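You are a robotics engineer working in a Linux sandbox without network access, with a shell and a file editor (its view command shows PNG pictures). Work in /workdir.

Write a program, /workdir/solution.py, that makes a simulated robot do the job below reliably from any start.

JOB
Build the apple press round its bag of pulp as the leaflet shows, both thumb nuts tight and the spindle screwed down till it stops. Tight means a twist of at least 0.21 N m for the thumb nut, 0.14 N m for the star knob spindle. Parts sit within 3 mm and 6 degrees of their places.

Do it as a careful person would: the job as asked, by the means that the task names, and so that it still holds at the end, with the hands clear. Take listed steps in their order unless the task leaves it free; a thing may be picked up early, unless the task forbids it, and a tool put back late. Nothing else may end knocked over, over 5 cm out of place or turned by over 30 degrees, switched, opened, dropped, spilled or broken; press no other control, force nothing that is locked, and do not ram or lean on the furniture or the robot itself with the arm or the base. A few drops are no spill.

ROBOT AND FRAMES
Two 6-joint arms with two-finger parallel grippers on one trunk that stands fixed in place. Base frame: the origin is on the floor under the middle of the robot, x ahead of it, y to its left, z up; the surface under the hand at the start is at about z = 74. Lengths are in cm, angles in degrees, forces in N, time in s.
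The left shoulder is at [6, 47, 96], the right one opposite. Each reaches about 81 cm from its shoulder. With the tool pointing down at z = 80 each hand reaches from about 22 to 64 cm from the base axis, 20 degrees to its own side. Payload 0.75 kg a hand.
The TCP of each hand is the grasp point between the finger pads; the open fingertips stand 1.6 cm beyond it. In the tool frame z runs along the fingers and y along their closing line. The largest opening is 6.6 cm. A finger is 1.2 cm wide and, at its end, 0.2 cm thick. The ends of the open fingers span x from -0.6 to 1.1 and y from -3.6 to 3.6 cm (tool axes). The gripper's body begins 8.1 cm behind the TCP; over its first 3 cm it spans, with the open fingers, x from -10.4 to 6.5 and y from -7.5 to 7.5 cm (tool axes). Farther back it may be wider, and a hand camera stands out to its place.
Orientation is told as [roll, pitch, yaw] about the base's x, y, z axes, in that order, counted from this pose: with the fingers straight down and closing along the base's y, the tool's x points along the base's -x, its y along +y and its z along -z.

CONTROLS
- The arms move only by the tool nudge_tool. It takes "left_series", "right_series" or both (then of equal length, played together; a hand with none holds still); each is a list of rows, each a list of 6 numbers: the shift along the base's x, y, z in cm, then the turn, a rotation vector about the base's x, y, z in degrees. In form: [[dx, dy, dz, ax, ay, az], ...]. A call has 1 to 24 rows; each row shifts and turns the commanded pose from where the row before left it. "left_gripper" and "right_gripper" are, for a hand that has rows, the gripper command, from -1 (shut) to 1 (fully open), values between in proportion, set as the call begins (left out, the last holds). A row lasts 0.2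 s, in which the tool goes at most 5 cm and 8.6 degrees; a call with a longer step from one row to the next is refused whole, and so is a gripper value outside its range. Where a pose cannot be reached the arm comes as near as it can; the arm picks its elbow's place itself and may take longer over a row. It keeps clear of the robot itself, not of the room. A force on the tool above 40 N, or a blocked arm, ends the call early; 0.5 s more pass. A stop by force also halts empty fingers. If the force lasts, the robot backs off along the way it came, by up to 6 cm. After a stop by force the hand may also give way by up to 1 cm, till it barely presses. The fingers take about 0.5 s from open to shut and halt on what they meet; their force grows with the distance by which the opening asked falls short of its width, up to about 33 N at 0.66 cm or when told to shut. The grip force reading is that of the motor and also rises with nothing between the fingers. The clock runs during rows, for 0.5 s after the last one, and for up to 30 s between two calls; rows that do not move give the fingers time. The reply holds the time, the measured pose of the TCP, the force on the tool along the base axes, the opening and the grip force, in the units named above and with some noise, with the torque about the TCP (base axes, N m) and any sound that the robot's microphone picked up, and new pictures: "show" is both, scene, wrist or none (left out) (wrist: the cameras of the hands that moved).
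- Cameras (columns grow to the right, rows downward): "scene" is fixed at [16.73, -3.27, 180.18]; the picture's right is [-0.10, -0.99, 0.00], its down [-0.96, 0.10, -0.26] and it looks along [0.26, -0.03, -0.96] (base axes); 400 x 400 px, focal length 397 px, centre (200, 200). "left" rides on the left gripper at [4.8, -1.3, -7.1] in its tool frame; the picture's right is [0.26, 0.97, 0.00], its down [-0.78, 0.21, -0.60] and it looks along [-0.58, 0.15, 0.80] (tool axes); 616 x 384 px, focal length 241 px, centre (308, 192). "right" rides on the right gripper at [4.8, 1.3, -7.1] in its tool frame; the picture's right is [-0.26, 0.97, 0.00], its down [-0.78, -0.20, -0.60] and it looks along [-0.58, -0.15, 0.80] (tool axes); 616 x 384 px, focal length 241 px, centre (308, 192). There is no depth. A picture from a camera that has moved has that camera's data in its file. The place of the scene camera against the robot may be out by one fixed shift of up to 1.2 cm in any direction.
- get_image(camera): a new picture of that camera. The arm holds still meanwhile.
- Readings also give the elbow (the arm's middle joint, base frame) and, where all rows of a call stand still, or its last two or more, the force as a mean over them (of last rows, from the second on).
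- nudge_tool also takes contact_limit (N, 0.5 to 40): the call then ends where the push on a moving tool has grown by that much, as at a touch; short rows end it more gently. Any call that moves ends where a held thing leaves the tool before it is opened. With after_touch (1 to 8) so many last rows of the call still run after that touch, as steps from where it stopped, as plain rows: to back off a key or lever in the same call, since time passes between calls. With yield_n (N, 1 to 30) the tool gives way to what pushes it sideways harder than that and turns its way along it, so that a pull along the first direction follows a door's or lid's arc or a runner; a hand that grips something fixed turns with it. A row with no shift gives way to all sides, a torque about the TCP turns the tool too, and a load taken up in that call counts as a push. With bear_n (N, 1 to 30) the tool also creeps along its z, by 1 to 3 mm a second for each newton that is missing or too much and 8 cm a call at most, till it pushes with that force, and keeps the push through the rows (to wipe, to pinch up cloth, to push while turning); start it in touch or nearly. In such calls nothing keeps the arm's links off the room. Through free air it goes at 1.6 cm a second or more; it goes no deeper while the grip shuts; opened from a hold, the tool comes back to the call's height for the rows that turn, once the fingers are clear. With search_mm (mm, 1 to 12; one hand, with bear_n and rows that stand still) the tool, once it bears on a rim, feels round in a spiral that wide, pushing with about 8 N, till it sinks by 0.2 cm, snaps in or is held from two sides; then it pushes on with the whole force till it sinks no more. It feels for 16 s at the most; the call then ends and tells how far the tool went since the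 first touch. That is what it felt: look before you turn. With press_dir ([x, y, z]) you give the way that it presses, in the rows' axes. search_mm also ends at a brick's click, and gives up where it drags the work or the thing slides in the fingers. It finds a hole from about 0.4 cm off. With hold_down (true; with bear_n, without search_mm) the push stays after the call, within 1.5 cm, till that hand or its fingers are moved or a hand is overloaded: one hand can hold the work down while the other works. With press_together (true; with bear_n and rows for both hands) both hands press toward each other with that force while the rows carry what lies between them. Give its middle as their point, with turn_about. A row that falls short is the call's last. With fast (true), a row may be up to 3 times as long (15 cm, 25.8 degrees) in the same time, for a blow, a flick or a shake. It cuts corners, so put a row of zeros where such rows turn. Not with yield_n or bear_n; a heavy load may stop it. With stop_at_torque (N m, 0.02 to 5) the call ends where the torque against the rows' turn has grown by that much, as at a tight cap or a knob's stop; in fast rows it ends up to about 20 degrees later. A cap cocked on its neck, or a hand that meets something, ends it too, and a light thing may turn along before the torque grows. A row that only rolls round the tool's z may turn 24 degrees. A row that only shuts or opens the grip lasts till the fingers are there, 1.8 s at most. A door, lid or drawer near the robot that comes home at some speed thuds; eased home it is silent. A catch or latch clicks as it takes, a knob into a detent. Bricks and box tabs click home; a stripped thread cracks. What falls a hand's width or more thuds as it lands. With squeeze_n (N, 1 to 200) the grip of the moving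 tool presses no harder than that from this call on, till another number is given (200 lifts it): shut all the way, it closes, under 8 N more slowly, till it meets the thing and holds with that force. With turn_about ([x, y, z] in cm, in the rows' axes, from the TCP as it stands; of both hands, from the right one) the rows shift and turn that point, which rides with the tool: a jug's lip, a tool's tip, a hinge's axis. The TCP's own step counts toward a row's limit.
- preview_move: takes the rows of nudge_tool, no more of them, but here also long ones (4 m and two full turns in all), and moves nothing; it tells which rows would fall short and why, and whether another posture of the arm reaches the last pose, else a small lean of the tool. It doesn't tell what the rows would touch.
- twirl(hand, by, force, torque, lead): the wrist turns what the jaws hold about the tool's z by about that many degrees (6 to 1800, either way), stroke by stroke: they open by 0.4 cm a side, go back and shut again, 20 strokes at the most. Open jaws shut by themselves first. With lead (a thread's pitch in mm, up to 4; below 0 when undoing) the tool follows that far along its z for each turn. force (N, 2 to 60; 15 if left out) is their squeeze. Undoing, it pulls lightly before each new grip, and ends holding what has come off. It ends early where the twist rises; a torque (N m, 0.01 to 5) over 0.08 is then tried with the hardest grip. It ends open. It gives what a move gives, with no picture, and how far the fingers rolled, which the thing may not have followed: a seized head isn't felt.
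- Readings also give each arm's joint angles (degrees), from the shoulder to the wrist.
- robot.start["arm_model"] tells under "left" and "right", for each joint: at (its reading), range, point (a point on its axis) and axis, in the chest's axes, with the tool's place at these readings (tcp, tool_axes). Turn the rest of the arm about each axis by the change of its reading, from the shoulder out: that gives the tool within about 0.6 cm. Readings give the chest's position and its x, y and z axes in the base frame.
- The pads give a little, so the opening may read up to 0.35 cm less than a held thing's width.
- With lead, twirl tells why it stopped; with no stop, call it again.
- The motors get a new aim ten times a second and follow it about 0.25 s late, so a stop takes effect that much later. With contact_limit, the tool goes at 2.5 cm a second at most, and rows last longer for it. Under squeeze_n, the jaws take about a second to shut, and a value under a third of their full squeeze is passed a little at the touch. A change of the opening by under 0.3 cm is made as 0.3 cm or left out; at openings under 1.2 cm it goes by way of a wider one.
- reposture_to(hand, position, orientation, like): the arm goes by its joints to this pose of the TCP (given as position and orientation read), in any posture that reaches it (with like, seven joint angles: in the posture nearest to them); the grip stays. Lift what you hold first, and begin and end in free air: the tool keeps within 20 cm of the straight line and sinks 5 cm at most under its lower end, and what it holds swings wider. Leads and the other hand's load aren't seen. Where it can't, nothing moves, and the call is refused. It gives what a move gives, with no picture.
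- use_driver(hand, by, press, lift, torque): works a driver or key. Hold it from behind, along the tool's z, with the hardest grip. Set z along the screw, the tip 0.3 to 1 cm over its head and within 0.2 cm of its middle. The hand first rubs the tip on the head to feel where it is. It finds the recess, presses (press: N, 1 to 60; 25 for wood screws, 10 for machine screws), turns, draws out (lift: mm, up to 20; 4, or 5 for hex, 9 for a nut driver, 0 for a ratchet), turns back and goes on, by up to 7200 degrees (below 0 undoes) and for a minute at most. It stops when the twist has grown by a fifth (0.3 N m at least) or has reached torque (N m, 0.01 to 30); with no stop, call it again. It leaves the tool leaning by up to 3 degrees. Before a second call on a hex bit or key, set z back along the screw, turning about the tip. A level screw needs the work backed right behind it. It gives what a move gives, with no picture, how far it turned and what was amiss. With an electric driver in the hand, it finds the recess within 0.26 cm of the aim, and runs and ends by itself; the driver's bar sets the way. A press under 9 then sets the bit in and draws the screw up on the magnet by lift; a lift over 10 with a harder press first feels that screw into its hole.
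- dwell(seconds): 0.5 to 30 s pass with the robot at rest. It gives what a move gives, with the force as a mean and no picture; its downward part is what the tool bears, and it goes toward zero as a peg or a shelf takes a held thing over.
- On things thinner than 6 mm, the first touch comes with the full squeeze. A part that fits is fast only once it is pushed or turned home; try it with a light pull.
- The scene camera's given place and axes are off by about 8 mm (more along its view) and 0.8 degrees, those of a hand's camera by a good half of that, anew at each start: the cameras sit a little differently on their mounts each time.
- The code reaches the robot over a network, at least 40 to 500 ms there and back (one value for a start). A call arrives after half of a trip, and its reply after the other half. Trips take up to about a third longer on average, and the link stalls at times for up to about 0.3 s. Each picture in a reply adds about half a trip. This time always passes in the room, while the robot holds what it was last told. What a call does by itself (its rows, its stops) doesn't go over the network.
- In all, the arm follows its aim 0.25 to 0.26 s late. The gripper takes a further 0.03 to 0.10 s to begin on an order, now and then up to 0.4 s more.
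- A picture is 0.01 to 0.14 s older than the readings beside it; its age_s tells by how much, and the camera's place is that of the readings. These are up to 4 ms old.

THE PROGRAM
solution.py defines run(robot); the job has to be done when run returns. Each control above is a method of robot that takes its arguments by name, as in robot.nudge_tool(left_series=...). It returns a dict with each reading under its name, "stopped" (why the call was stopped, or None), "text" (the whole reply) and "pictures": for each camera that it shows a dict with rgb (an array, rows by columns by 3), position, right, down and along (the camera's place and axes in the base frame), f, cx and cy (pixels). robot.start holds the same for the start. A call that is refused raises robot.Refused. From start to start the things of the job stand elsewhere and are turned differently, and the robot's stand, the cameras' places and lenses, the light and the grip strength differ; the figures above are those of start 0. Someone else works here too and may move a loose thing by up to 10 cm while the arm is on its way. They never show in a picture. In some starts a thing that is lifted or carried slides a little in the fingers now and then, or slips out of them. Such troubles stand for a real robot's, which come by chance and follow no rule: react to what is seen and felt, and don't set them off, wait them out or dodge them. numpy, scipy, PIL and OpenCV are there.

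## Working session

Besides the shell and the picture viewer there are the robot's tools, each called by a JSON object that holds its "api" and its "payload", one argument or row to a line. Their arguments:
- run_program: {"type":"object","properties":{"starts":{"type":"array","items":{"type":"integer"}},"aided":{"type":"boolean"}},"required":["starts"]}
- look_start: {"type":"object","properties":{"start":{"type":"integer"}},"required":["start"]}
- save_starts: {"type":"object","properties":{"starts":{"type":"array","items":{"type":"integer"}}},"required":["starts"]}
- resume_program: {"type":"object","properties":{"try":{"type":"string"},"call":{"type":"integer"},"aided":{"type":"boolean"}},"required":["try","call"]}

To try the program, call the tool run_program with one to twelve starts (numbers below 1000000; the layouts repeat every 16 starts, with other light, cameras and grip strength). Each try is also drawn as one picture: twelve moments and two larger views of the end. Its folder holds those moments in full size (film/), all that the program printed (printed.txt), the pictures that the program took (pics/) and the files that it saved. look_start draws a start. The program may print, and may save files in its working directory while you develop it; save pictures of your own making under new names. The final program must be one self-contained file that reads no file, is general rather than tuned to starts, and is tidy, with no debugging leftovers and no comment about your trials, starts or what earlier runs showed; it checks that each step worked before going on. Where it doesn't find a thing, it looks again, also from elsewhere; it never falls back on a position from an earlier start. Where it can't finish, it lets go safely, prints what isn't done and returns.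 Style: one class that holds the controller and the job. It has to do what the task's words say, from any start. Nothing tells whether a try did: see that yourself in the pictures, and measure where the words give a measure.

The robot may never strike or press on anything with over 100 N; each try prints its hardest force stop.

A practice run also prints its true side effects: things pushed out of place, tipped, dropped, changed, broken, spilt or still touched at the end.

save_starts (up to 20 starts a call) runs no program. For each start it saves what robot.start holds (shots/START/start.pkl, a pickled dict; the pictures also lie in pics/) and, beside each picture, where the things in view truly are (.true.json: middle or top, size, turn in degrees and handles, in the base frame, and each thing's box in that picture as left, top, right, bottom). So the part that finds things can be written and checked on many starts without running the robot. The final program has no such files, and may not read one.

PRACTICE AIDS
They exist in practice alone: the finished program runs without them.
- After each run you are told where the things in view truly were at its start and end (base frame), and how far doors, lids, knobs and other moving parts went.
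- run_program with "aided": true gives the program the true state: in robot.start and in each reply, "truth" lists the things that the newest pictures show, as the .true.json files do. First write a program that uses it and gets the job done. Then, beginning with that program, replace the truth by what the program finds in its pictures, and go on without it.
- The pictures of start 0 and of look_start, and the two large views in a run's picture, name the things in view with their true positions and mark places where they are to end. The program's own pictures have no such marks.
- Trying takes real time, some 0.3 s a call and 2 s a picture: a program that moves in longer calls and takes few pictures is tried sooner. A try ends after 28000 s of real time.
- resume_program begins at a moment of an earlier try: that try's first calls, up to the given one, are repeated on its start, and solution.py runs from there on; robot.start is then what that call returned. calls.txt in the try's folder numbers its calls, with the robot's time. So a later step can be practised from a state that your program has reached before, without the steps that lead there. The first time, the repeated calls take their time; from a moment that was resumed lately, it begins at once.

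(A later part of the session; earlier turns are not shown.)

```bash
cd /workdir; cat src/g_fine.py src/h_hand.py
```

```text
    # -- fine moves

    def correction(self, hand, tool, point):
        """The miss at a point of the tool, the joint changes that end it, and their shares."""
        now = self.arms[hand].joints
        joints = now + np.vstack([np.zeros(6), np.eye(6)])
        misses = step_between(self.tool(hand, joints) @ shift(*point), tool @ shift(*point))
        rates = (misses[0] - misses[1:]) * MISS_WEIGHTS
        home = np.nan_to_num(self.joints_for(hand, tool) - now) * RELUCTANCE ** 2 / 3
        change = solve(rates @ rates.T + np.diag(RELUCTANCE ** 2),
                       rates @ (misses[0] * MISS_WEIGHTS) + home)
        return misses[0], change, norm(rates, axis=1) * abs(change)

    def steer(self, hand, tool, point=TIP, within=0.08, tries=4):
        """Brings a point of the tool to where this pose puts it, in small steps."""
        arm = self.arms[hand]
        for _ in range(tries):
            miss, change, shares = self.correction(hand, tool, point)
            rec("steer", hand, _, miss)  #dbg
            if norm(miss * MISS_WEIGHTS) < within:
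                return
            goal, active = arm.joints + change, shares >= min(0.3 * within, shares.max())
            push = active * FRICTION * np.sign(change)
            self.send(hand, [self.command_for(hand, goal) + arm.trim + push])
            arm.trim = arm.trim + 0.4 * active * (goal - arm.joints).clip(-0.5, 0.5)

    def glide(self, hand, end, step=0.7, start=None, point=TIP):
        """Moves the tool straight to a pose. Returns by how much a point of it falls short."""
        start = self.tool(hand) if start is None else start
        way = step_between(start, end)
        count = int(max(norm(way[:3]) / step, norm(way[3:]) / (6 * step))) + 1
        poses = stepped(start, way * np.linspace(0, 1, count + 1)[:, None])
        self.follow(hand, self.joints_for(hand, poses))
        return ((end - self.tool(hand)) @ shift(*point))[:3, 3]

    # -- choosing a hold

    def reach_cost(self, hand, tools, rises):
        """How awkward these tool poses are, also when drawn back and when lifted."""
        joints = self.joints_for(hand, np.array(
            [tools, tools @ shift(z=-BACK_OFF), shift(z=rises) @ tools]))
        room = slack(joints).min(0)
        low = moved(tools, HAND_CORNERS)[..., Z].min(-1)
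        roll = abs(joints[0][..., [3, 5]]).sum(-1)
        stretch = (60 - joints[[0, 2]][..., 2].min(0)).clip(0, None)
        cost = 8 / (2 + room.clip(0, None)) + np.nan_to_num((roll / 200) ** 2 + stretch ** 2 / 200)
        return np.where((room > 1) & (low > 0.1), cost, np.inf)

    def room_cost(self, hand, tool, width, rise, obstacles, least):
        """How close the hand comes to other things at this pose, on the way there and above it."""
        poses = [tool @ shift(z=-back) for back in (0, BACK_OFF / 3, BACK_OFF)]
        poses += [shift(z=up) @ tool for up in np.arange(rise, 0, -1.5)]
        gap = self.clearance(hand, self.joints_for(hand, np.array(poses)), obstacles,
                             min(width, OPEN), cap=0.8).min()
        return np.inf if gap < least else 4 * max(0.8 - gap, 0) ** 2 + 15 * max(0.1 - gap, 0)

    def cheapest_hold(self, hand, ways, ends, obstacles, limit):
        """The cost, the hold and the choice at each end of a hand's best move under the limit.

        The room round the hand is slow to work out, so only the front runners are checked for it.
        """
        prices = np.array([hold.price for hold in ways])
        for end in ends:
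            end.costs = self.reach_cost(hand, end.tools, end.rises) + end.drops
            end.checked = np.zeros(end.costs.shape, bool)
        for impatience in np.arange(0, 3, 0.003):
            costs = [end.costs + impatience * ~end.checked for end in ends]
            totals = prices + sum(cost.min(1) for cost in costs)
            k = totals.argmin()
            if totals[k] >= limit:
                break
            choice = [cost[k].argmin() for cost in costs]
            fresh = [(end, j) for end, j in zip(ends, choice) if not end.checked[k, j]]
            if not fresh:
                return totals[k], ways[k], choice
            end, j = fresh[-1]
            end.checked[k, j] = True
            end.costs[k, j] += self.room_cost(hand, end.tools[k, j], ways[k].width + end.spare,
                                              end.rises[j], obstacles, end.least)
        return None

    def plan(self, part, source, target, cramped=False):
        """The best way for one hand to take a part from one place to another, or None.

        Without a source, the part is in a hand already and keeps its hold. In a `cramped` place
        the fingers open less and may brush what stands beside the part.
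        """
        kind, obstacles, best = part.kind, self.things(part), None
        hands, ways, spare = list(SIDE), kind.holds, LET_GO if cramped else SPARE
        if source is None:
            hands = [self.hand_with(part)]
            arm = self.arms[hands[0]]
            ways = [Rec(pose=inv(arm.grip), width=arm.gauge + 0.1, price=0)]
        grips = np.array([hold.pose for hold in ways])[:, None]

        def end_at(where, heights, opening, least):
            drops = np.repeat(heights, len(kind.turns))
            poses = where.pose @ np.tile(kind.turns, (len(heights), 1, 1))
            return Rec(poses=poses, tools=shift(z=drops) @ poses @ grips, drops=drops,
                       rises=where.rise - drops, spare=opening, least=least)

        ends = [end_at(source, [0], spare, -0.2 if cramped else 0.1)] if source else []
        ends.append(end_at(target, target.drops, LET_GO, -0.15))
        for hand in hands:
            found = self.cheapest_hold(hand, ways, ends, obstacles, best.cost if best else np.inf)
            if found:
                cost, hold, choice = found
                best = Rec(hand=hand, hold=hold, cost=cost, target=target, spare=spare,
                           start=ends[0].poses[choice[0]], goal=ends[-1].poses[choice[-1]],
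                           drop=ends[-1].drops[choice[-1]])
        return best

    def source_of(self, part):
        """The place where a part is, with the lift that gets it clear; None if it is in a hand."""
        if self.hand_with(part):
            return None
        others, points = self.things(part), moved(part.pose, part.kind.skin)
        for entry in np.arange(0, 9.5, 0.3):
            if distance(others, points + (0, 0, entry + 0.5), 1).min() > 0.35:
                break
        return place(part.pose, entry)

    def halts(self, part):
        """Free places where a part can be set down, standing or lying, to be taken anew."""
        kind, things = part.kind, self.things(part)
        clearings = [shift(x, y, BOARD_TOP) for x, y in CLEARINGS]
        standing = [place(pose) for pose in clearings]
        lying = [place(pose @ side) for pose in clearings for side in kind.sides]
        if kind is SPINDLE:
            standing = [place(CUP @ shift(z=BOARD_TOP), 2.95)]
        if kind is STAVE:
            standing = [*map(socket_place, SOCKET_ORDER[:-5:-1]), *map(holder_place, HOLDERS[::-1])]

        def free(one):
            others, room = (things[len(self.fixed):], 0.3) if one.entry else (things[2:], 1.5)
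            elsewhere = self.hand_with(part) or not sits(part, one)
            return elsewhere and distance(others, moved(one.pose, kind.skin), 2).min() > room

        return [*islice(filter(free, standing), 5), *islice(filter(free, lying), 16)]

    def first_leg(self, part, target, cramped=False):
        """The plan to start with: straight to the target, or to a halt for a new hold."""
        source, halts, last_halts = self.source_of(part), self.halts(part), []
        best = self.plan(part, source, target, cramped)
        for count, halt in enumerate(halts):
            if best and (best.cost < 2 * HALT_PRICE or count > 4):
                break
            last = self.plan(part, halt, target)
            first = last and self.plan(part, source, halt, cramped)
            if last:
                last_halts.append(halt)
            if first:
                first.cost += last.cost + HALT_PRICE
                best = best if best and best.cost <= first.cost else first
        if best:
            return best
        firsts = [self.plan(part, source, halt, cramped) for halt in halts]
        firsts = sorted(filter(None, firsts), key=lambda plan: plan.cost)
        for first in firsts:
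            if any(self.plan(part, first.target, halt) for halt in last_halts[:4]):
                return first
        if firsts:
            return firsts[0]
        if cramped:
            part.sure = False
            raise RuntimeError(f"neither hand can take the {part.kind.name} to its place")
        return self.first_leg(part, target, cramped=True)

    # -- watching the work

    def watch(self, hand, part, anew=False):
        """Puts the other hand's camera where it sees the part across this hand's view."""
        other, pose = OTHER[hand], self.pose_of(part)
        points = moved(pose, part.kind.skin[::len(part.kind.skin) // 60 + 1])
        target = (points.mean(0) + pose[:3, 3]) / 2
        own_ray = target - (self.tool(hand) @ self.arms[hand].mount)[:3, 3]
        obstacles, screens = self.things() + self.body(hand), self.things(part) + self.body(hand)
        tools = np.vstack([self.tool(other)[None], self.sight_poses(
            other, target, span(75, 15), range(-10, 80, 10), (21, 25, 30, 36, 44))])
        joints = self.joints_for(other, tools)
        rays = target - (tools @ self.arms[other].mount)[:, :3, 3]
        costs = (norm(rays, axis=1) / 10 + 4 * (unit(rays) @ unit(own_ray)) ** 2
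                 + 6 * (unit(rays)[:, Z] + 0.5) ** 2 + 1e3 * (slack(joints) < 4))
        costs[0] += 1e3 * (angle_between(rays[0], tools[0, :3, :3] @ SIGHT) > 18) - 0.5
        costs += 3 * anew * (angle_between(rays, rays[0]) < 25)
        offers = []
        for k in np.argsort(costs)[:120]:
            if costs[k] > 100 or len(offers) > 3 and costs[k] > min(offers)[0]:
                break
            if self.clearance(other, joints[k], obstacles, cap=4.5)[0] > 4:
                offers.append((costs[k] + 4 * hidden(screens, target - rays[k], points).mean(), k))
        for _, k in sorted(offers)[:4]:
            log("watch", _, k, rays[k], unit(rays[k]) @ unit(own_ray))  #dbg
            if k == 0:
                return
            if self.route(other, joints[k]):
                self.travel(other, joints[k])
                return

    def match(self, part, views, frame, doubt, turns=EYE[None], shifts=NO_SHIFT):
        """Fits a part to the views, from its supposed pose and the best of these changes to it."""
        pose, others, shape, fits = self.pose_of(part), self.things(part), part.kind.shape, []
        starts = search(shape, frame @ turns @ inv(frame) @ pose, shifts @ frame[:3, :3].T,
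                        views, others, 1, 4)
        for start in [pose] + starts:
            fit = align(placed(shape, start), start @ inv(pose) @ frame, views, others, doubt,
                        (2, 1.5, 1, 1, 1))
            fit.pose = fit.change @ start
            fit.away = norm(moved(fit.pose - pose, part.kind.skin), axis=1).max()
            fits.append(fit)
        return max(fits, key=lambda fit: fit.share - 0.2 * min(fit.away, 0.5))

    def square_grip(self, hand):
        """Tells from the opening whether a held stave lies flat on the pads, and notes it so."""
        arm = self.arms[hand]
        askew = np.degrees(np.arctan2(arm.grip[Y, Y], arm.grip[Y, X])) % 90
        grips = arm.grip @ spin(Z, [0, askew, askew - 90])
        widths = np.ptp(moved(grips, STAVE.skin)[..., Y], axis=1)
        misses = abs(widths - widths[0] + arm.gauge - arm.width)
        misses[0] += -0.05 if 10 < askew < 80 else np.inf
        log("FEEL", askew, widths, arm.gauge, arm.width) if 10 < askew < 80 and misses.argmin() or abs(arm.gauge - arm.width) > 0.08 else None  #dbg
        arm.grip, arm.gauge = grips[misses.argmin()], arm.width
        return misses.argmin() > 0

    def measure_grip(self, hand, reaches=(1, 2.5)):
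        """Finds how the held part sits in the fingers. Tells whether the cameras made it out."""
        arm = self.arms[hand]
        views, kind = self.look(OTHER[hand], hand), arm.held.kind
        if arm.width < EMPTY:
            raise RuntimeError(f"the {kind.name} has slipped out")
        roll = 0.5 if kind is STAVE and self.square_grip(hand) else 3
        frame = self.tool(hand) @ shift(*TIP) @ shift(z=-0.6)
        for reach in reaches:
            slides = span(0.8 * reach, 0.1)
            fit = self.match(arm.held, views, frame, [0.2, 0.15, 0.2, roll, 4, roll],
                             spin(Y, span(12 * reach, 2)), grid(slides, span(0.2, 0.1), slides))
            log("grip", six_of(inv(frame) @ fit.pose @ inv(self.pose_of(arm.held)) @ frame), round(fit.share, 2), fit.count)  #dbg
            if fit.share > 0.8 * kind.usual:
                break
        seen = fit.share > 0.72 * kind.usual
        if seen:
            arm.grip = inv(self.tool(hand)) @ fit.pose
        show(self, views, arm.held, fit.pose)  #dbg
        return seen

    def check_part(self, part, hands, doubt, reach=(1, 1, 0), least=0.72):
        """Measures a part that stands free, and notes whether it is there at all."""
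        views = self.look(*hands)
        fit = self.match(part, views, shift(*part.pose[:3, 3]), doubt,
                         shifts=grid(*[span(half, 0.1) for half in reach]))
        log("part", step_between(part.pose, fit.pose), round(fit.share, 2), fit.count)  #dbg
        show(self, views, part, fit.pose)  #dbg
        part.sure = fit.share > least * part.kind.usual
        if part.sure:
            part.pose = fit.pose

    def confirm(self, hand, part):
        """Measures a part that a hand is about to take; if it seems shifted, with both cameras."""
        pose, doubt = part.pose, (0.15, 0.15, 0.03, 1, 1, 1)
        self.check_part(part, [hand], doubt, least=0.55)
        if norm((part.pose - pose)[:3, 3]) > 0.3:
            part.pose = pose
            self.watch(hand, part)
            self.check_part(part, [OTHER[hand], hand], doubt, least=0.65)
        if not part.sure or norm((part.pose - pose)[:3, 3]) > 0.6:
            raise RuntimeError(f"the {part.kind.name} isn't where it was")

    # -- taking and placing

    def fetch(self, part, plan):
        """Takes hold of a part and lifts it."""
        hand, arm, hold = plan.hand, self.arms[plan.hand], plan.hold
        part.pose, part.haunts = plan.start, [plan.start, plan.goal]
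        rise, opening = self.source_of(part).rise, min(hold.width + plan.spare, OPEN)
        self.set_opening(hand, opening)
        self.go_to(hand, part.pose @ hold.pose @ shift(z=-BACK_OFF))
        self.confirm(hand, part)
        tool, part.sure = part.pose @ hold.pose, False
        self.steer(hand, tool @ shift(z=-2.5), within=0.1)
        if norm(self.glide(hand, tool)) > 0.9:
            raise RuntimeError(f"the fingers don't get round the {part.kind.name}")
        self.steer(hand, tool, within=0.1, tries=3)
        self.set_opening(hand, 0)
        log("shut", arm.width, hold.width, (self.tool(hand) - tool)[:3, 3])  #dbg
        if abs(arm.width + 0.1 - hold.width) > 0.25 + 0.12 * hold.width:
            self.set_opening(hand, opening)
            raise RuntimeError(f"the fingers have missed the {part.kind.name}")
        arm.held, arm.grip, arm.gauge = part, inv(self.tool(hand)) @ part.pose, arm.width
        self.glide(hand, shift(z=rise) @ tool, 0.5)
        log("lift", (shift(z=rise) @ tool - self.tool(hand))[:3, 3], arm.width, arm.force)  #dbg

    def carrying(self, plan, height):
        """The tool pose that has the held part this high over its goal."""
        return shift(z=height) @ plan.goal @ inv(self.arms[plan.hand].grip)

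    def peck(self, plan, spread):
        """Lowers the held part into the mouth of its seat. Tells whether it went in.

        Where it lands on the rim, the next try aims anew, and up to `spread` to one side.
        """
        hand, entry, foot = plan.hand, plan.target.entry, self.arms[plan.hand].grip[:3, 3]
        above, inside = [self.carrying(plan, h) for h in (entry + 0.5, max(entry - 0.7, plan.drop))]
        lead = np.zeros(3)
        self.steer(hand, above, foot)
        for k in range(5 if spread else 3):
            aside = (spin(Z, 90 * k + 170 * spread) @ shift(spread * (k > 0)))[:3, 3]
            aim = shift(*lead + aside)
            if k:
                self.glide(hand, aim @ above)
            short = self.glide(hand, aim @ inside, 0.3, aim @ above, foot)
            log("enter", lead, aside, short - lead, self.arms[hand].force)  #dbg
            if short[Z] < -0.3:
                push, start = np.array([0, 0, max(short[Z], -0.45)]), aim @ inside
                short = self.glide(hand, shift(*push) @ start, 0.3, start, foot) - push
                log("  push", short - lead, self.arms[hand].force)  #dbg
            if short[Z] > -0.3:
                return True
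            lead += 0.6 * (short - lead) * (1, 1, 0)
        return False

    def lower(self, plan, height, lead=(0, 0, 0)):
        """Lowers the held part to this height over its goal. Returns its miss, None if unseen."""
        hand, arm = plan.hand, self.arms[plan.hand]
        now = (self.pose_of(arm.held) - plan.goal)[Z, 3]
        if now > max(height, plan.drop) + 0.1:
            start, end = [shift(*lead) @ self.carrying(plan, one) for one in (now, height)]
            self.glide(hand, end, 0.5, start)
        seen = self.measure_grip(hand)
        log("seat", (self.pose_of(arm.held) - plan.goal)[:3, 3], lead, arm.force)  #dbg
        return (self.pose_of(arm.held) - plan.goal)[:3, 3] if seen else None

    def seat(self, plan):
        """Takes a part that has entered its seat all the way down. Tells whether it is there."""
        hand, foot, lead = plan.hand, self.arms[plan.hand].grip[:3, 3], np.zeros(3)
        if plan.target.loose and self.lower(plan, 0.45) is not None:
            for _ in range(3):
                self.steer(hand, self.carrying(plan, 0.4), foot, 0.05)
                miss = self.lower(plan, -0.05, lead)
                if miss is None or norm(miss[:2]) < 0.13:
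                    break
                lead -= 0.7 * miss.clip(-0.3, 0.3) * (1, 1, 0)
        else:
            miss = self.lower(plan, plan.drop - 0.05)
        highest, widest = plan.drop + 0.22, max(plan.target.within, 0.4)
        if miss is None or miss[Z] > highest:
            miss = self.lower(plan, plan.drop - 0.25, lead)
        return miss is not None and miss[Z] < highest and norm(miss[:2]) < widest

    def deliver(self, plan):
        """Brings the held part into its place."""
        hand, arm, target = plan.hand, self.arms[plan.hand], plan.target
        self.go_to(hand, self.carrying(plan, target.rise))
        self.watch(hand, arm.held)
        for spread in 0, 0.16, 0.27:
            before = arm.grip
            self.steer(hand, self.carrying(plan, target.entry + 0.8), before[:3, 3], 0.2)
            seen = self.measure_grip(hand, [2.5])
            if norm(step_between(inv(before), inv(arm.grip)) * (1, 1, 1, 0.1, 0.1, 0.1)) > 1:
                raise RuntimeError(f"the {arm.held.kind.name} has slid in the fingers")
            if (seen or spread) and self.peck(plan, spread) and self.seat(plan):
                return
            self.glide(hand, self.carrying(plan, target.rise), 0.5)
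            self.sync(hand)
            self.watch(hand, arm.held, anew=True)
        raise RuntimeError(f"the {arm.held.kind.name} doesn't go in")

    def release(self, plan):
        """Lets go of the part, draws back and looks at it."""
        hand, arm = plan.hand, self.arms[plan.hand]
        part, tool = arm.held, self.tool(hand)
        part.pose, arm.held = plan.goal, None
        self.set_opening(hand, min(plan.hold.width + LET_GO, OPEN))
        self.glide(hand, tool @ shift(z=-BACK_OFF))
        tilt = 0.2 if plan.target.loose else 2
        self.check_part(part, [OTHER[hand], hand], (0.15, 0.15, 0.15, tilt, tilt, 2))

    def recover(self, trouble):
        """Gets the hands clear after a step has gone wrong, and notes what they have lost."""
        print(f"Trouble: {trouble}.")
        log("TROUBLE", trouble, [arm.width for arm in self.arms.values()])  #dbg
        log(__import__("traceback").format_exc()[-900:]) if isinstance(trouble, ValueError) or "way" in str(trouble) else None  #dbg
        self.call("dwell", seconds=1.0)
        for hand, arm in self.arms.items():
            if arm.held is not None and arm.width < EMPTY:
                pose = self.pose_of(arm.held)
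                fall = moved(pose, arm.held.kind.skin)[:, Z].min() - BOARD_TOP
                arm.held.pose, arm.held.sure, arm.held = shift(z=-fall) @ pose, False, None
            tool, others = self.tool(hand), self.things(arm.held)
            if self.clearance(hand, arm.joints, others, load=self.load_of(hand))[0] < 1:
                away = tool @ shift(z=-BACK_OFF) if arm.held is None else shift(z=1) @ tool
                try:
                    self.glide(hand, away)
                except self.troubles as more:
                    print(f"Trouble: {more}.")
                self.sync(hand)

    def install(self, part, target):
        """Gets a part into its place and sees it there, whatever happens to it on the way."""
        for attempt in range(14):
            try:
                in_hand = self.hand_with(part)
                if not in_hand and not part.sure:
                    self.seek(part)
                if not in_hand and sits(part, target, picky=attempt < 4):
                    if target.thread:
                        self.screw(part, target)
                    return
                plan = self.first_leg(part, target)
                log("MOVE", part.kind.name, ps(plan))  #dbg
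                if not in_hand:
                    self.fetch(part, plan)
                self.deliver(plan)
                self.release(plan)
            except self.troubles as trouble:
                self.recover(trouble)
        raise LookupError(f"the {part.kind.name} won't go into its place")
```

```bash
cd /workdir; cat dev_solution.py; cat devrun.py | head -150; ls runs/056_start104; grep -n "NOW\|TRUE" runs/056_start104/log.txt | tail -12
```

```text
import sys; sys.path.insert(0,'/workdir')
from devrun import *
@guard
def run(robot):
    PressBuilder(Proxy(robot)).build()
"""Development harness: logging, picture store, checkpoints."""
import pickle, time, sys, os, traceback
from viz import *
import press
def log(*a):
    with open('log.txt','a') as f: print(*a,file=f)
def slim(v): return Rec(**{**vars(v),'rgb':v.rgb.astype(np.uint8),'tone':None,'maps':{}})
def fat(v):
    w=view_of(dict(rgb=v.rgb,position=[0,0,0],right=[1,0,0],down=[0,1,0],along=[0,0,1],f=v.f,cx=0,cy=0)); v.rgb=w.rgb; v.tone=w.tone; return v
COUNT=[0,0]
def show(b,views,part,pose=None):
    pose=b.pose_of(part) if pose is None else pose; COUNT[1]+=1
    os.makedirs('s',exist_ok=True)
    pickle.dump(dict(views=[slim(v) for v in views],kind=part.kind.name,pose=pose,others=b.things(part)[len(b.fixed):],tools={h:b.tool(h) for h in b.arms}),open('s/%03d.pkl'%COUNT[1],'wb'))
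    log('  [s%d call %d]'%(COUNT[1],COUNT[0]))
    if TRUE and CENTRE:
        est=(pose@part.kind.middle)[:3,3]; c=[(np.array(t['centre'])-CENTRE[0],t) for T in TRUE[-len(views):] for t in T if part.kind.name in t['name']]
        if c:
            p,t=min(c,key=lambda c:norm(c[0]-est)); log('   TRUE',part.kind.name,'held' if b.hand_with(part) else 'free',len(views),p.round(2),'minus est',(p-est).round(2),t.get('tilt'),'yaw',t.get('yaw'),round(float(np.degrees(np.arctan2(pose[1,0],pose[0,0])))%180,1))
TRUE=[]; CENTRE=[]; LAST={}
def things_in(r):
    T=r.get('truth',[]); return T['things'] if isinstance(T,dict) else T
press.log=log; press.show=show
class Proxy:
    def __init__(s,robot,base=0): s.r=robot; s.start=robot.start; s.Refused=robot.Refused; COUNT[0]=base; s.last=None; CENTRE.extend([np.array([*t['centre'][:2],74])-(2.5,-19,0) for t in things_in(robot.start) if 'plate' in t['name']][:1])
    def __getattr__(s,name):
        f=getattr(s.r,name)
        def g(**k):
            COUNT[0]+=1; r=f(**k); s.last=r if 'clock' in r else s.last
            if name=='get_image' and 'truth' in r: TRUE.append(things_in(r)); del TRUE[:-3]; CENTRE or CENTRE.extend([np.array([*t['centre'][:2],74])-(2.5,-19,0) for t in TRUE[-1] if 'plate' in t['name']][:1])
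            if name=='get_image' and 'truth' in r and CENTRE:
                for t in TRUE[-1]:
                    p=(np.array(t['centre'])-CENTRE[0]).round(1)
                    if t['name'].split()[-1] in('hoop','bag','plate') and norm(p[:2])<1 and not np.array_equal(LAST.get(t['name']),p): LAST[t['name']]=p; log('   NOW',t['name'].split()[-1],p,t.get('tilt'),t.get('yaw'),'call',COUNT[0])
            odd={k2:v for k2,v in r.items() if k2 not in KNOWN and not k2.startswith(('stopped in','left_','right_','left joints allow','right joints allow'))}
            if r.get('stopped') or odd: log('  !',COUNT[0],name,str(r.get('stopped'))[:75],odd)
            return r
        return g
KNOWN={'stopped','text','clock','chest position','chest axes','pictures','arm_model','truth','taken'}
def checkpoint(b,name):
    st={k:v for k,v in vars(b).items() if k not in('robot','troubles')}
    st['parts']=[Rec(**{**vars(p),'kind':p.kind.name}) for p in b.parts]
    st['arms']={h:Rec(**{**vars(a),'held':None if a.held is None else [p is a.held for p in b.parts].index(True)}) for h,a in b.arms.items()}
    if 'views' in st: st['views']=[slim(v) for v in st['views']]
    pickle.dump((COUNT[0],st),open(name+'.ck','wb')); log('CHECKPOINT',name,COUNT[0],'cpu',round(time.process_time()),'clock',b.robot.last['clock'])
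def restore(robot,path,cls=None):
    n,st=pickle.load(open(path,'rb')); b=(cls or PressBuilder).__new__(cls or PressBuilder); vars(b).update(st); b.fixed=fixtures()+placed(TRUNK,b.base)+(b.fixed[-1:] if len(b.parts)>15 else [])
    for p in b.parts: p.kind=getattr(press,p.kind.upper()); p.haunts=getattr(p,'haunts',[])
    for a in b.arms.values(): a.held=None if a.held is None else b.parts[a.held]
    if 'views' in st: b.views=[fat(v) for v in b.views]
    if 'chance' not in st: b.chance=np.random.default_rng(0)
    b.troubles=(RuntimeError,robot.Refused) if robot else (RuntimeError,)
    if robot: b.robot=Proxy(robot,n); b.note_reply(robot.start)
    return b
def guard(f):
    def run(robot):
        t=time.time()
        try: f(robot)
        except Exception: log(traceback.format_exc()[-1500:])
        log('END calls',COUNT[0],'wall',round(time.time()-t),'cpu',round(time.process_time()))
    return run
def ps(p):
    if p is None: return 'none'
    z=p.hold.pose[:3,2]
    return '%s w%.2f h%.2f t%d cost %.1f drop %.2f %s->%s'%(p.hand,p.hold.width,p.hold.pose[2,3],angle_between(z,np.array([0,0,-1.])),p.cost,p.drop,p.start[:3,3].round(1),p.goal[:3,3].round(1))
press.ps=ps
def rec(*a):
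    with open('rec.pkl','ab') as f: pickle.dump(a,f)
def recs(d):
    out=[]
    with open(d+'/rec.pkl','rb') as f:
        while True:
            try: out.append(pickle.load(f))
            except EOFError: return out
press.rec=rec

press.checkpoint=checkpoint
def twist(b,hand,part):
    arm=b.arms[hand]; return (arm.torque+np.cross((b.tool(hand)-part.pose)[:3,3],arm.force)/100)[2]
def truth(b,hand,part):
    if 'truth' not in b.robot.start: return
    if part.kind.name=='nut' and part.pose[2,3]>17.05: return
    r=b.robot.get_image(camera=hand); T=r.get('truth',[]); T=T['things'] if isinstance(T,dict) else T
    for t in T:
        if part.kind.name in t['name'] and abs((b.base@np.append(t['centre'],1))[1]-part.pose[1,3])<3: log('   TRUE',t['centre'],t.get('yaw'),t.get('tilt'),{k:v for k,v in t.items() if k not in ('name','centre','size','yaw','tilt','box','foot_top_z')})
press.twist=twist; press.truth=truth
calls.txt
film
film.png
log.txt
pics
printed.txt
rec.pkl
s
solution.py
step0.ck
step1.ck
step10.ck
step11.ck
step12.ck
step13.ck
step14.ck
step15.ck
step16.ck
step17.ck
step18.ck
step2.ck
step3.ck
step4.ck
step5.ck
step6.ck
step7.ck
step8.ck
step9.ck
stock.ck
702:   TRUE beam held 2 [-0.2 -0.1 20.4] minus est [0.01 0.02 0.08] 2 yaw -90.0 0.1
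708:   TRUE beam held 2 [-0.1  0.  16.3] minus est [-0.02  0.04  0.07] 2 yaw -90.0 180.0
714:   TRUE beam free 2 [-0.1  0.  16.1] minus est [-0.05  0.08  0.05] 0 yaw -90.0 0.0
730:   NOW hoop [-0.1  0.  11.5] 0 -7.0 call 930
748:   NOW hoop [-0.1  0.1 11.5] 0 -7.0 call 964
763:   NOW plate [-0.1  0.1 11.2] 0 -71.0 call 1003
802:   NOW bag [-0.1 -0.1  7.5] 0 -25.0 call 1105
839:   NOW bag [-0.1 -0.2  7.5] 0 -25.0 call 1170
854:   NOW hoop [-0.1  0.  11.5] 0 -7.0 call 1219
855:   NOW bag [-0.2 -0.2  7.5] 0 -25.0 call 1219
863:   NOW hoop [-0.2  0.  11.5] 0 -7.0 call 1240
864:   NOW plate [-0.2  0.  11.2] 0 -71.0 call 1240
```

```bash
cd /workdir; for r in runs/054_* runs/056_*; do echo "== $r"; awk '/^STEP/{s=$2" "$3} /NOW (bag|plate|hoop)/{k=$2; $1="";$2=""; a[k]=a[k]" | "s":"$0} END{for(k in a) {n=split(a[k],p,"|"); printf "  %s:", k; for(i=(n>4?n-3:2);i<=n;i++) printf "%s|", p[i]; print ""}}' $r/log.txt | sed -e 's/call [0-9]*//g' | cut -c1-220; done
```

```text
== runs/054_start79
  bag: 11 bag:  [-0.2 -0.2 7.5] 0 -51.0  | 11 bag:  [-0.1 -0.1 7.5] 1 -52.0  | 16 nut:  [-0.1 0. 7.5] 0 -52.0  | 17 nut:  [-0.2 0. 7.5] 0 -52.0 |
  plate: 12 plate:  [ 0. 0. 15.3] 1 -71.0  | 12 plate:  [-0.1 -0.1 11.8] 0 -71.0  | 12 plate:  [ 0. 0. 11.2] 0 -71.0  | 16 nut:  [-0.1 0. 11.2] 0 -71.0 |
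  hoop: 10 hoop:  [ 0.1 -0.1 11.5] 0 -151.0  | 10 hoop:  [ 0. -0.1 11.5] 0 -151.0  | 11 bag:  [ 0.1 -0.1 11.5] 0 -151.0  | 16 nut:  [ 0. -0.1 11.5] 0 -151.0 |
== runs/054_start82
  bag: 11 bag:  [0.1 0. 7.5] 0 -32.0  | 16 nut:  [0. 0. 7.5] 0 -32.0  | 16 nut:  [0. 0.1 7.5] 0 -32.0  | 17 nut:  [0. 0. 7.5] 0 -32.0 |
  plate: 12 plate:  [ 0. -0.1 11.2] 0 -120.0  | 15 beam:  [ 0. 0. 11.2] 0 -120.0  | 17 nut:  [-0.1 0. 11.2] 0 -120.0  | 18 spindle:  [-0.1 -0.1 11.2] 0 -120.0 |
  hoop: 10 hoop:  [ 0. 0. 14.] 0 0.0  | 10 hoop:  [-0.1 -0.1 11.7] 1 0.0  | 10 hoop:  [-0.1 0. 11.5] 0 0.0 |
== runs/054_start83
  bag: 11 bag:  [0.1 0.3 7.5] 0 50.0  | 11 bag:  [0. 0. 7.7] 0 50.0  | 11 bag:  [ 0. -0.1 7.5] 0 50.0  | 12 plate:  [0. 0. 7.5] 0 50.0 |
  plate: 12 plate:  [ 0.1 0.1 11.4] 1 -69.0  | 12 plate:  [-0.1 0. 11.3] 2 -69.0  | 12 plate:  [ 0. 0.1 11.2] 0 -69.0  | 18 spindle:  [-0.1 0.1 11.2] 0 -69.0 |
  hoop: 10 hoop:  [ 0. 0. 14.] 1 -30.0  | 10 hoop:  [-0.1 0.1 12.1] 0 -30.0  | 10 hoop:  [ 0.1 0.1 11.5] 1 -30.0  | 17 nut:  [ 0. 0.1 11.5] 0 -30.0 |
== runs/054_start84
  bag: 11 bag:  [0. 0.1 7.6] 0 -64.0  | 11 bag:  [0. 0. 7.5] 0 -64.0  | 13 sleeve:  [0.1 0. 7.5] 0 -63.0  | 16 nut:  [0. 0. 7.5] 0 -64.0 |
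  plate: 12 plate:  [-0.1 -0.1 15.2] 1 -140.0  | 12 plate:  [ 0. 0.2 11.8] 1 -140.0  | 12 plate:  [ 0.1 0. 11.2] 0 -140.0  | 17 nut:  [ 0. 0. 11.2] 0 -140.0 |
  hoop: 10 hoop:  [-0.1 0.1 11.5] 1 90.0  | 10 hoop:  [ 0. 0. 11.8] 1 90.0  | 10 hoop:  [ 0. 0. 11.7] 1 90.0  | 10 hoop:  [ 0. 0. 11.5] 0 90.0 |
== runs/054_start85
  bag: 11 bag:  [0. 0.1 7.6] 1 70.0  | 11 bag:  [-0.1 0.1 7.5] 0 70.0  | 16 nut:  [-0.1 0.2 7.5] 0 70.0  | 18 spindle:  [-0.1 0.1 7.5] 0 70.0 |
  plate: 12 plate:  [ 0. 0. 11.6] 1 -130.0  | 12 plate:  [ 0. 0. 11.2] 1 -131.0  | 12 plate:  [ 0.1 0. 11.2] 0 -131.0  | 16 nut:  [ 0. 0. 11.2] 0 -131.0 |
  hoop: 10 hoop:  [ 0. 0.1 11.5] 0 -65.0  | 17 nut:  [-0.1 0.1 11.5] 0 -65.0  | 17 nut:  [ 0. 0.1 11.5] 0 -65.0  | 18 spindle:  [-0.1 0.1 11.5] 0 -65.0 |
== runs/054_start86
  bag: 11 bag:  [-0.1 -0.1 7.5] 1 -176.0  | 16 nut:  [-0.1 0. 7.5] 0 -176.0  | 18 spindle:  [-0.1 -0.1 7.5] 0 -176.0  | 18 spindle:  [-0.1 0. 7.5] 0 -176.0 |
  plate: 12 plate:  [ 0. 0. 12.] 0 -100.0  | 12 plate:  [-0.1 0. 12. ] 0 -100.0  | 12 plate:  [ 0. -0.1 11.4] 0 -101.0  | 12 plate:  [ 0. 0.1 11.2] 0 -100.0 |
  hoop: 10 hoop:  [ 0. -0.1 12.2] 1 167.0  | 10 hoop:  [ 0. 0.1 11.7] 0 167.0  | 10 hoop:  [ 0. 0.1 11.5] 0 167.0  | 18 spindle:  [-0.1 0.1 11.5] 0 167.0 |
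== runs/054_start87
  bag: 11 bag:  [-0.1 0. 8.4] 1 -115.0  | 11 bag:  [-0.2 -0.1 7.5] 0 -115.0  | 11 bag:  [-0.1 0. 7.5] 0 -115.0  | 18 spindle:  [-0.2 0. 7.5] 0 -115.0 |
  plate: 12 plate:  [-0.1 0.1 11.5] 1 -70.0  | 12 plate:  [ 0. 0.1 11.3] 1 -70.0  | 12 plate:  [ 0. 0.1 11.2] 0 -70.0  | 17 nut:  [-0.1 0.1 11.2] 0 -70.0 |
  hoop: 10 hoop:  [-0.1 0.4 14. ] 2 -5.0  | 10 hoop:  [ 0. 0. 12.] 0 -5.0  | 10 hoop:  [-0.1 0. 11.5] 0 -5.0 |
== runs/054_start88
  bag: 11 bag:  [-0.1 -0.1 7.5] 1 -25.0  | 11 bag:  [ 0. -0.1 17.3] 0 -35.0  | 11 bag:  [0.1 0.2 8.4] 0 -34.0  | 11 bag:  [0. 0.1 7.5] 0 -34.0 |
  plate: 16 nut:  [-0.1 0.1 11.2] 0 -70.0  | 16 nut:  [-0.1 0.2 11.2] 0 -70.0  | 16 nut:  [ 0. 0.2 11.2] 0 -70.0  | 17 nut:  [-0.1 0.2 11.2] 0 -70.0 |
  hoop: 10 hoop:  [ 0. 0.2 13.5] 1 -7.0  | 10 hoop:  [ 0. 0. 12.1] 1 -7.0  | 10 hoop:  [-0.1 0. 11.5] 0 -7.0  | 16 nut:  [-0.1 0.1 11.5] 0 -7.0 |
== runs/054_start89
  bag: 11 bag:  [-0.1 0. 7.6] 0 -51.0  | 11 bag:  [-0.1 0. 7.5] 0 -51.0  | 17 nut:  [-0.1 -0.1 7.5] 0 -51.0  | 18 spindle:  [-0.2 -0.1 7.5] 0 -51.0 |
  plate: 12 plate:  [ 0. -0.1 11.9] 0 -60.0  | 12 plate:  [ 0. -0.1 11.2] 1 -60.0  | 17 nut:  [ 0. -0.2 11.2] 0 -60.0  | 18 spindle:  [-0.1 -0.2 11.2] 0 -60.0 |
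  hoop: 16 nut:  [ 0. -0.1 11.5] 0 -77.0  | 16 nut:  [ 0. 0. 11.5] 0 -77.0  | 16 nut:  [ 0. -0.1 11.5] 0 -77.0  | 18 spindle:  [-0.1 -0.1 11.5] 0 -78.0 |
== runs/054_start90
  bag: 11 bag:  [ 0. -0.1 8. ] 1 -99.0  | 11 bag:  [0.2 0. 7.5] 0 -99.0  | 11 bag:  [0.3 0.1 7.5] 0 -99.0  | 11 bag:  [-0.1 0. 7.5] 0 -99.0 |
  plate: 12 plate:  [ 0. 0. 15.3] 1 -140.0  | 12 plate:  [ 0.1 0. 12.2] 1 -140.0  | 12 plate:  [ 0. -0.1 11.2] 0 -140.0 |
  hoop: 10 hoop:  [ 0. 0. 13.9] 0 0.0  | 10 hoop:  [ 0. 0.1 12. ] 0 1.0  | 10 hoop:  [ 0. -0.1 11.5] 0 1.0 |
== runs/056_start101
  bag: 11 bag:  [0. 0.1 7.5] 0 48.0  | 16 nut:  [-0.1 0.1 7.5] 0 48.0  | 16 nut:  [-0.1 0.2 7.5] 0 48.0  | 18 spindle:  [-0.1 0.1 7.5] 0 48.0 |
  plate: 17 nut:  [ 0. 0. 11.2] 0 -130.0  | 17 nut:  [-0.1 -0.1 11.2] 0 -130.0  | 17 nut:  [ 0. -0.1 11.2] 0 -130.0  | 18 spindle:  [-0.1 -0.1 11.2] 0 -130.0 |
  hoop: 10 hoop:  [ 0. 0.1 12. ] 0 -66.0  | 10 hoop:  [ 0. 0. 11.5] 0 -66.0  | 10 hoop:  [ 0. -0.1 11.5] 0 -66.0  | 16 nut:  [ 0. 0. 11.5] 0 -66.0 |
== runs/056_start102
  bag: 11 bag:  [-0.1 0.1 7.5] 0 175.0  | 12 plate:  [-0.1 0. 7.5] 0 176.0  | 16 nut:  [-0.1 0.1 7.5] 0 176.0  | 17 nut:  [-0.1 0. 7.5] 0 176.0 |
  plate: 18 spindle:  [ 0. 0. 11.2] 0 -100.0  | 18 spindle:  [ 0. 0.1 11.2] 0 -100.0  | 18 spindle:  [ 0. 0. 11.2] 0 -100.0  | 18 spindle:  [ 0. 0.1 11.2] 0 -100.0 |
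  hoop: 10 hoop:  [ 0.1 -0.3 14. ] 1 -163.0  | 10 hoop:  [-0.1 0. 12. ] 1 -163.0  | 10 hoop:  [ 0. 0.1 11.6] 1 -163.0  | 10 hoop:  [ 0. 0.1 11.5] 0 -163.0 |
== runs/056_start103
  bag: 11 bag:  [-0.1 -0.1 7.6] 0 -124.0  | 11 bag:  [-0.1 -0.1 7.5] 0 -124.0  | 16 nut:  [-0.1 0. 7.5] 0 -124.0  | 17 nut:  [-0.2 -0.1 7.5] 0 -124.0 |
  plate: 12 plate:  [ 0. 0.1 11.2] 0 -69.0  | 16 nut:  [-0.1 0.1 11.2] 0 -69.0  | 16 nut:  [-0.1 0.2 11.2] 0 -69.0  | 17 nut:  [-0.1 0.1 11.2] 0 -69.0 |
  hoop: 10 hoop:  [-0.2 -0.1 13.6] 1 -9.0  | 10 hoop:  [-0.1 -0.1 12.1] 0 -9.0  | 10 hoop:  [-0.1 0.1 11.5] 0 -9.0  | 17 nut:  [-0.2 0.1 11.5] 0 -9.0 |
== runs/056_start104
  bag: 11 bag:  [-0.1 -0.2 7.5] 0 -25.0  | 16 nut:  [-0.1 -0.1 7.5] 0 -25.0  | 17 nut:  [-0.1 -0.2 7.5] 0 -25.0  | 17 nut:  [-0.2 -0.2 7.5] 0 -25.0 |
  plate: 12 plate:  [-0.1 0.1 11.3] 1 -70.0  | 12 plate:  [-0.1 0. 11.2] 0 -71.0  | 16 nut:  [-0.1 0.1 11.2] 0 -71.0  | 17 nut:  [-0.2 0. 11.2] 0 -71.0 |
  hoop: 16 nut:  [-0.1 0. 11.5] 0 -7.0  | 16 nut:  [-0.1 0.1 11.5] 0 -7.0  | 17 nut:  [-0.1 0. 11.5] 0 -7.0  | 17 nut:  [-0.2 0. 11.5] 0 -7.0 |
== runs/056_start105
  bag: 11 bag:  [0. 0.1 7.6] 0 -54.0  | 11 bag:  [0. 0.1 7.5] 0 -54.0  | 18 spindle:  [-0.1 0.1 7.5] 0 -54.0  | 18 spindle:  [-0.1 0. 7.5] 0 -54.0 |
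  plate: 12 plate:  [ 0.1 0. 11.3] 0 -110.0  | 12 plate:  [ 0.1 0. 11.2] 0 -110.0  | 17 nut:  [ 0.1 -0.1 11.2] 0 -110.0  | 18 spindle:  [ 0. -0.1 11.2] 0 -110.0 |
  hoop: 10 hoop:  [ 0.2 0.2 14.1] 1 -8.0  | 10 hoop:  [ 0.1 0. 11.9] 0 -8.0  | 10 hoop:  [ 0.1 0. 11.5] 0 -8.0  | 10 hoop:  [ 0. 0. 11.5] 0 -8.0 |
== runs/056_start106
  bag: 11 bag:  [0.1 0. 7.9] 1 -103.0  | 11 bag:  [0. 0.1 7.7] 1 -103.0  | 11 bag:  [0. 0.2 7.5] 0 -103.0  | 18 spindle:  [-0.1 0.1 7.5] 0 -103.0 |
  plate: 12 plate:  [-0.1 0. 11.2] 0 -139.0  | 17 nut:  [-0.2 0. 11.2] 0 -139.0  | 18 spindle:  [-0.1 0. 11.2] 0 -139.0  | 18 spindle:  [-0.2 0. 11.2] 0 -139.0 |
  hoop: 10 hoop:  [ 0. 0.1 11.7] 0 1.0  | 10 hoop:  [-0.1 0.1 11.5] 0 1.0  | 16 nut:  [-0.1 0.2 11.5] 0 1.0  | 17 nut:  [-0.1 0.1 11.5] 0 1.0 |
== runs/056_start107
  bag: 11 bag:  [-0.2 -0.1 7.8] 1 20.0  | 11 bag:  [-0.2 0. 7.5] 1 19.0  | 11 bag:  [-0.1 0. 7.5] 1 20.0  | 17 nut:  [-0.2 0. 7.5] 0 20.0 |
  plate: 12 plate:  [ 0. 0.1 11.6] 1 -140.0  | 12 plate:  [ 0. 0.1 11.3] 1 -140.0  | 12 plate:  [ 0. 0.1 11.2] 0 -140.0  | 17 nut:  [-0.1 0.1 11.2] 0 -140.0 |
  hoop: 10 hoop:  [ 0. -0.1 11.5] 0 0.0  | 16 nut:  [ 0. 0. 11.5] 0 0.0  | 17 nut:  [ 0. -0.1 11.5] 0 0.0  | 17 nut:  [-0.1 -0.1 11.5] 0 0.0 |
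== runs/056_start108
  bag: 11 bag:  [ 0. 0.1 17.5] 1 -46.0  | 11 bag:  [0.1 0. 8.4] 1 -46.0  | 11 bag:  [0. 0. 7.7] 1 -45.0  | 11 bag:  [0. 0.1 7.5] 0 -45.0 |
  plate: 12 plate:  [ 0.1 0. 15.2] 0 -80.0  | 12 plate:  [ 0.1 -0.1 11.8] 0 -81.0  | 12 plate:  [-0.1 -0.1 11.2] 0 -80.0  | 12 plate:  [-0.1 0. 11.2] 0 -80.0 |
  hoop: 16 nut:  [-0.1 -0.1 11.5] 0 -21.0  | 16 nut:  [-0.1 0. 11.5] 0 -21.0  | 17 nut:  [ 0. 0. 11.5] 0 -21.0  | 17 nut:  [-0.1 -0.1 11.5] 0 -21.0 |
== runs/056_start109
  bag: 11 bag:  [0.2 0. 7.7] 1 124.0  | 11 bag:  [0.1 0.3 7.8] 1 124.0  | 11 bag:  [ 0. -0.1 7.5] 1 124.0  | 16 nut:  [0. 0. 7.5] 0 124.0 |
  plate: 12 plate:  [ 0. -0.1 11.2] 0 -90.0  | 15 beam:  [ 0.1 -0.1 11.2] 0 -90.0  | 16 nut:  [ 0. 0. 11.2] 0 -90.0  | 17 nut:  [ 0.1 0. 11.2] 0 -90.0 |
  hoop: 10 hoop:  [ 0.1 0.1 13.7] 0 -19.0  | 10 hoop:  [ 0.2 0. 12.2] 0 -19.0  | 10 hoop:  [ 0.1 0. 11.6] 0 -19.0  | 10 hoop:  [ 0.1 0. 11.5] 0 -19.0 |
== runs/056_start110
  bag: 11 bag:  [-0.1 -0.1 7.5] 0 144.0  | 16 nut:  [-0.1 0. 7.5] 0 145.0  | 17 nut:  [-0.2 0. 7.5] 0 145.0  | 18 spindle:  [-0.2 -0.1 7.5] 0 145.0 |
  plate: 17 nut:  [-0.2 0. 11.2] 0 -140.0  | 17 nut:  [-0.1 0. 11.2] 0 -140.0  | 18 spindle:  [-0.2 0. 11.2] 0 -140.0  | 18 spindle:  [-0.2 -0.1 11.2] 0 -140.0 |
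  hoop: 10 hoop:  [ 0. 0. 11.5] 0 41.0  | 16 nut:  [ 0. 0.1 11.5] 0 41.0  | 17 nut:  [ 0. 0. 11.5] 0 41.0  | 18 spindle:  [-0.1 0. 11.5] 0 41.0 |
```

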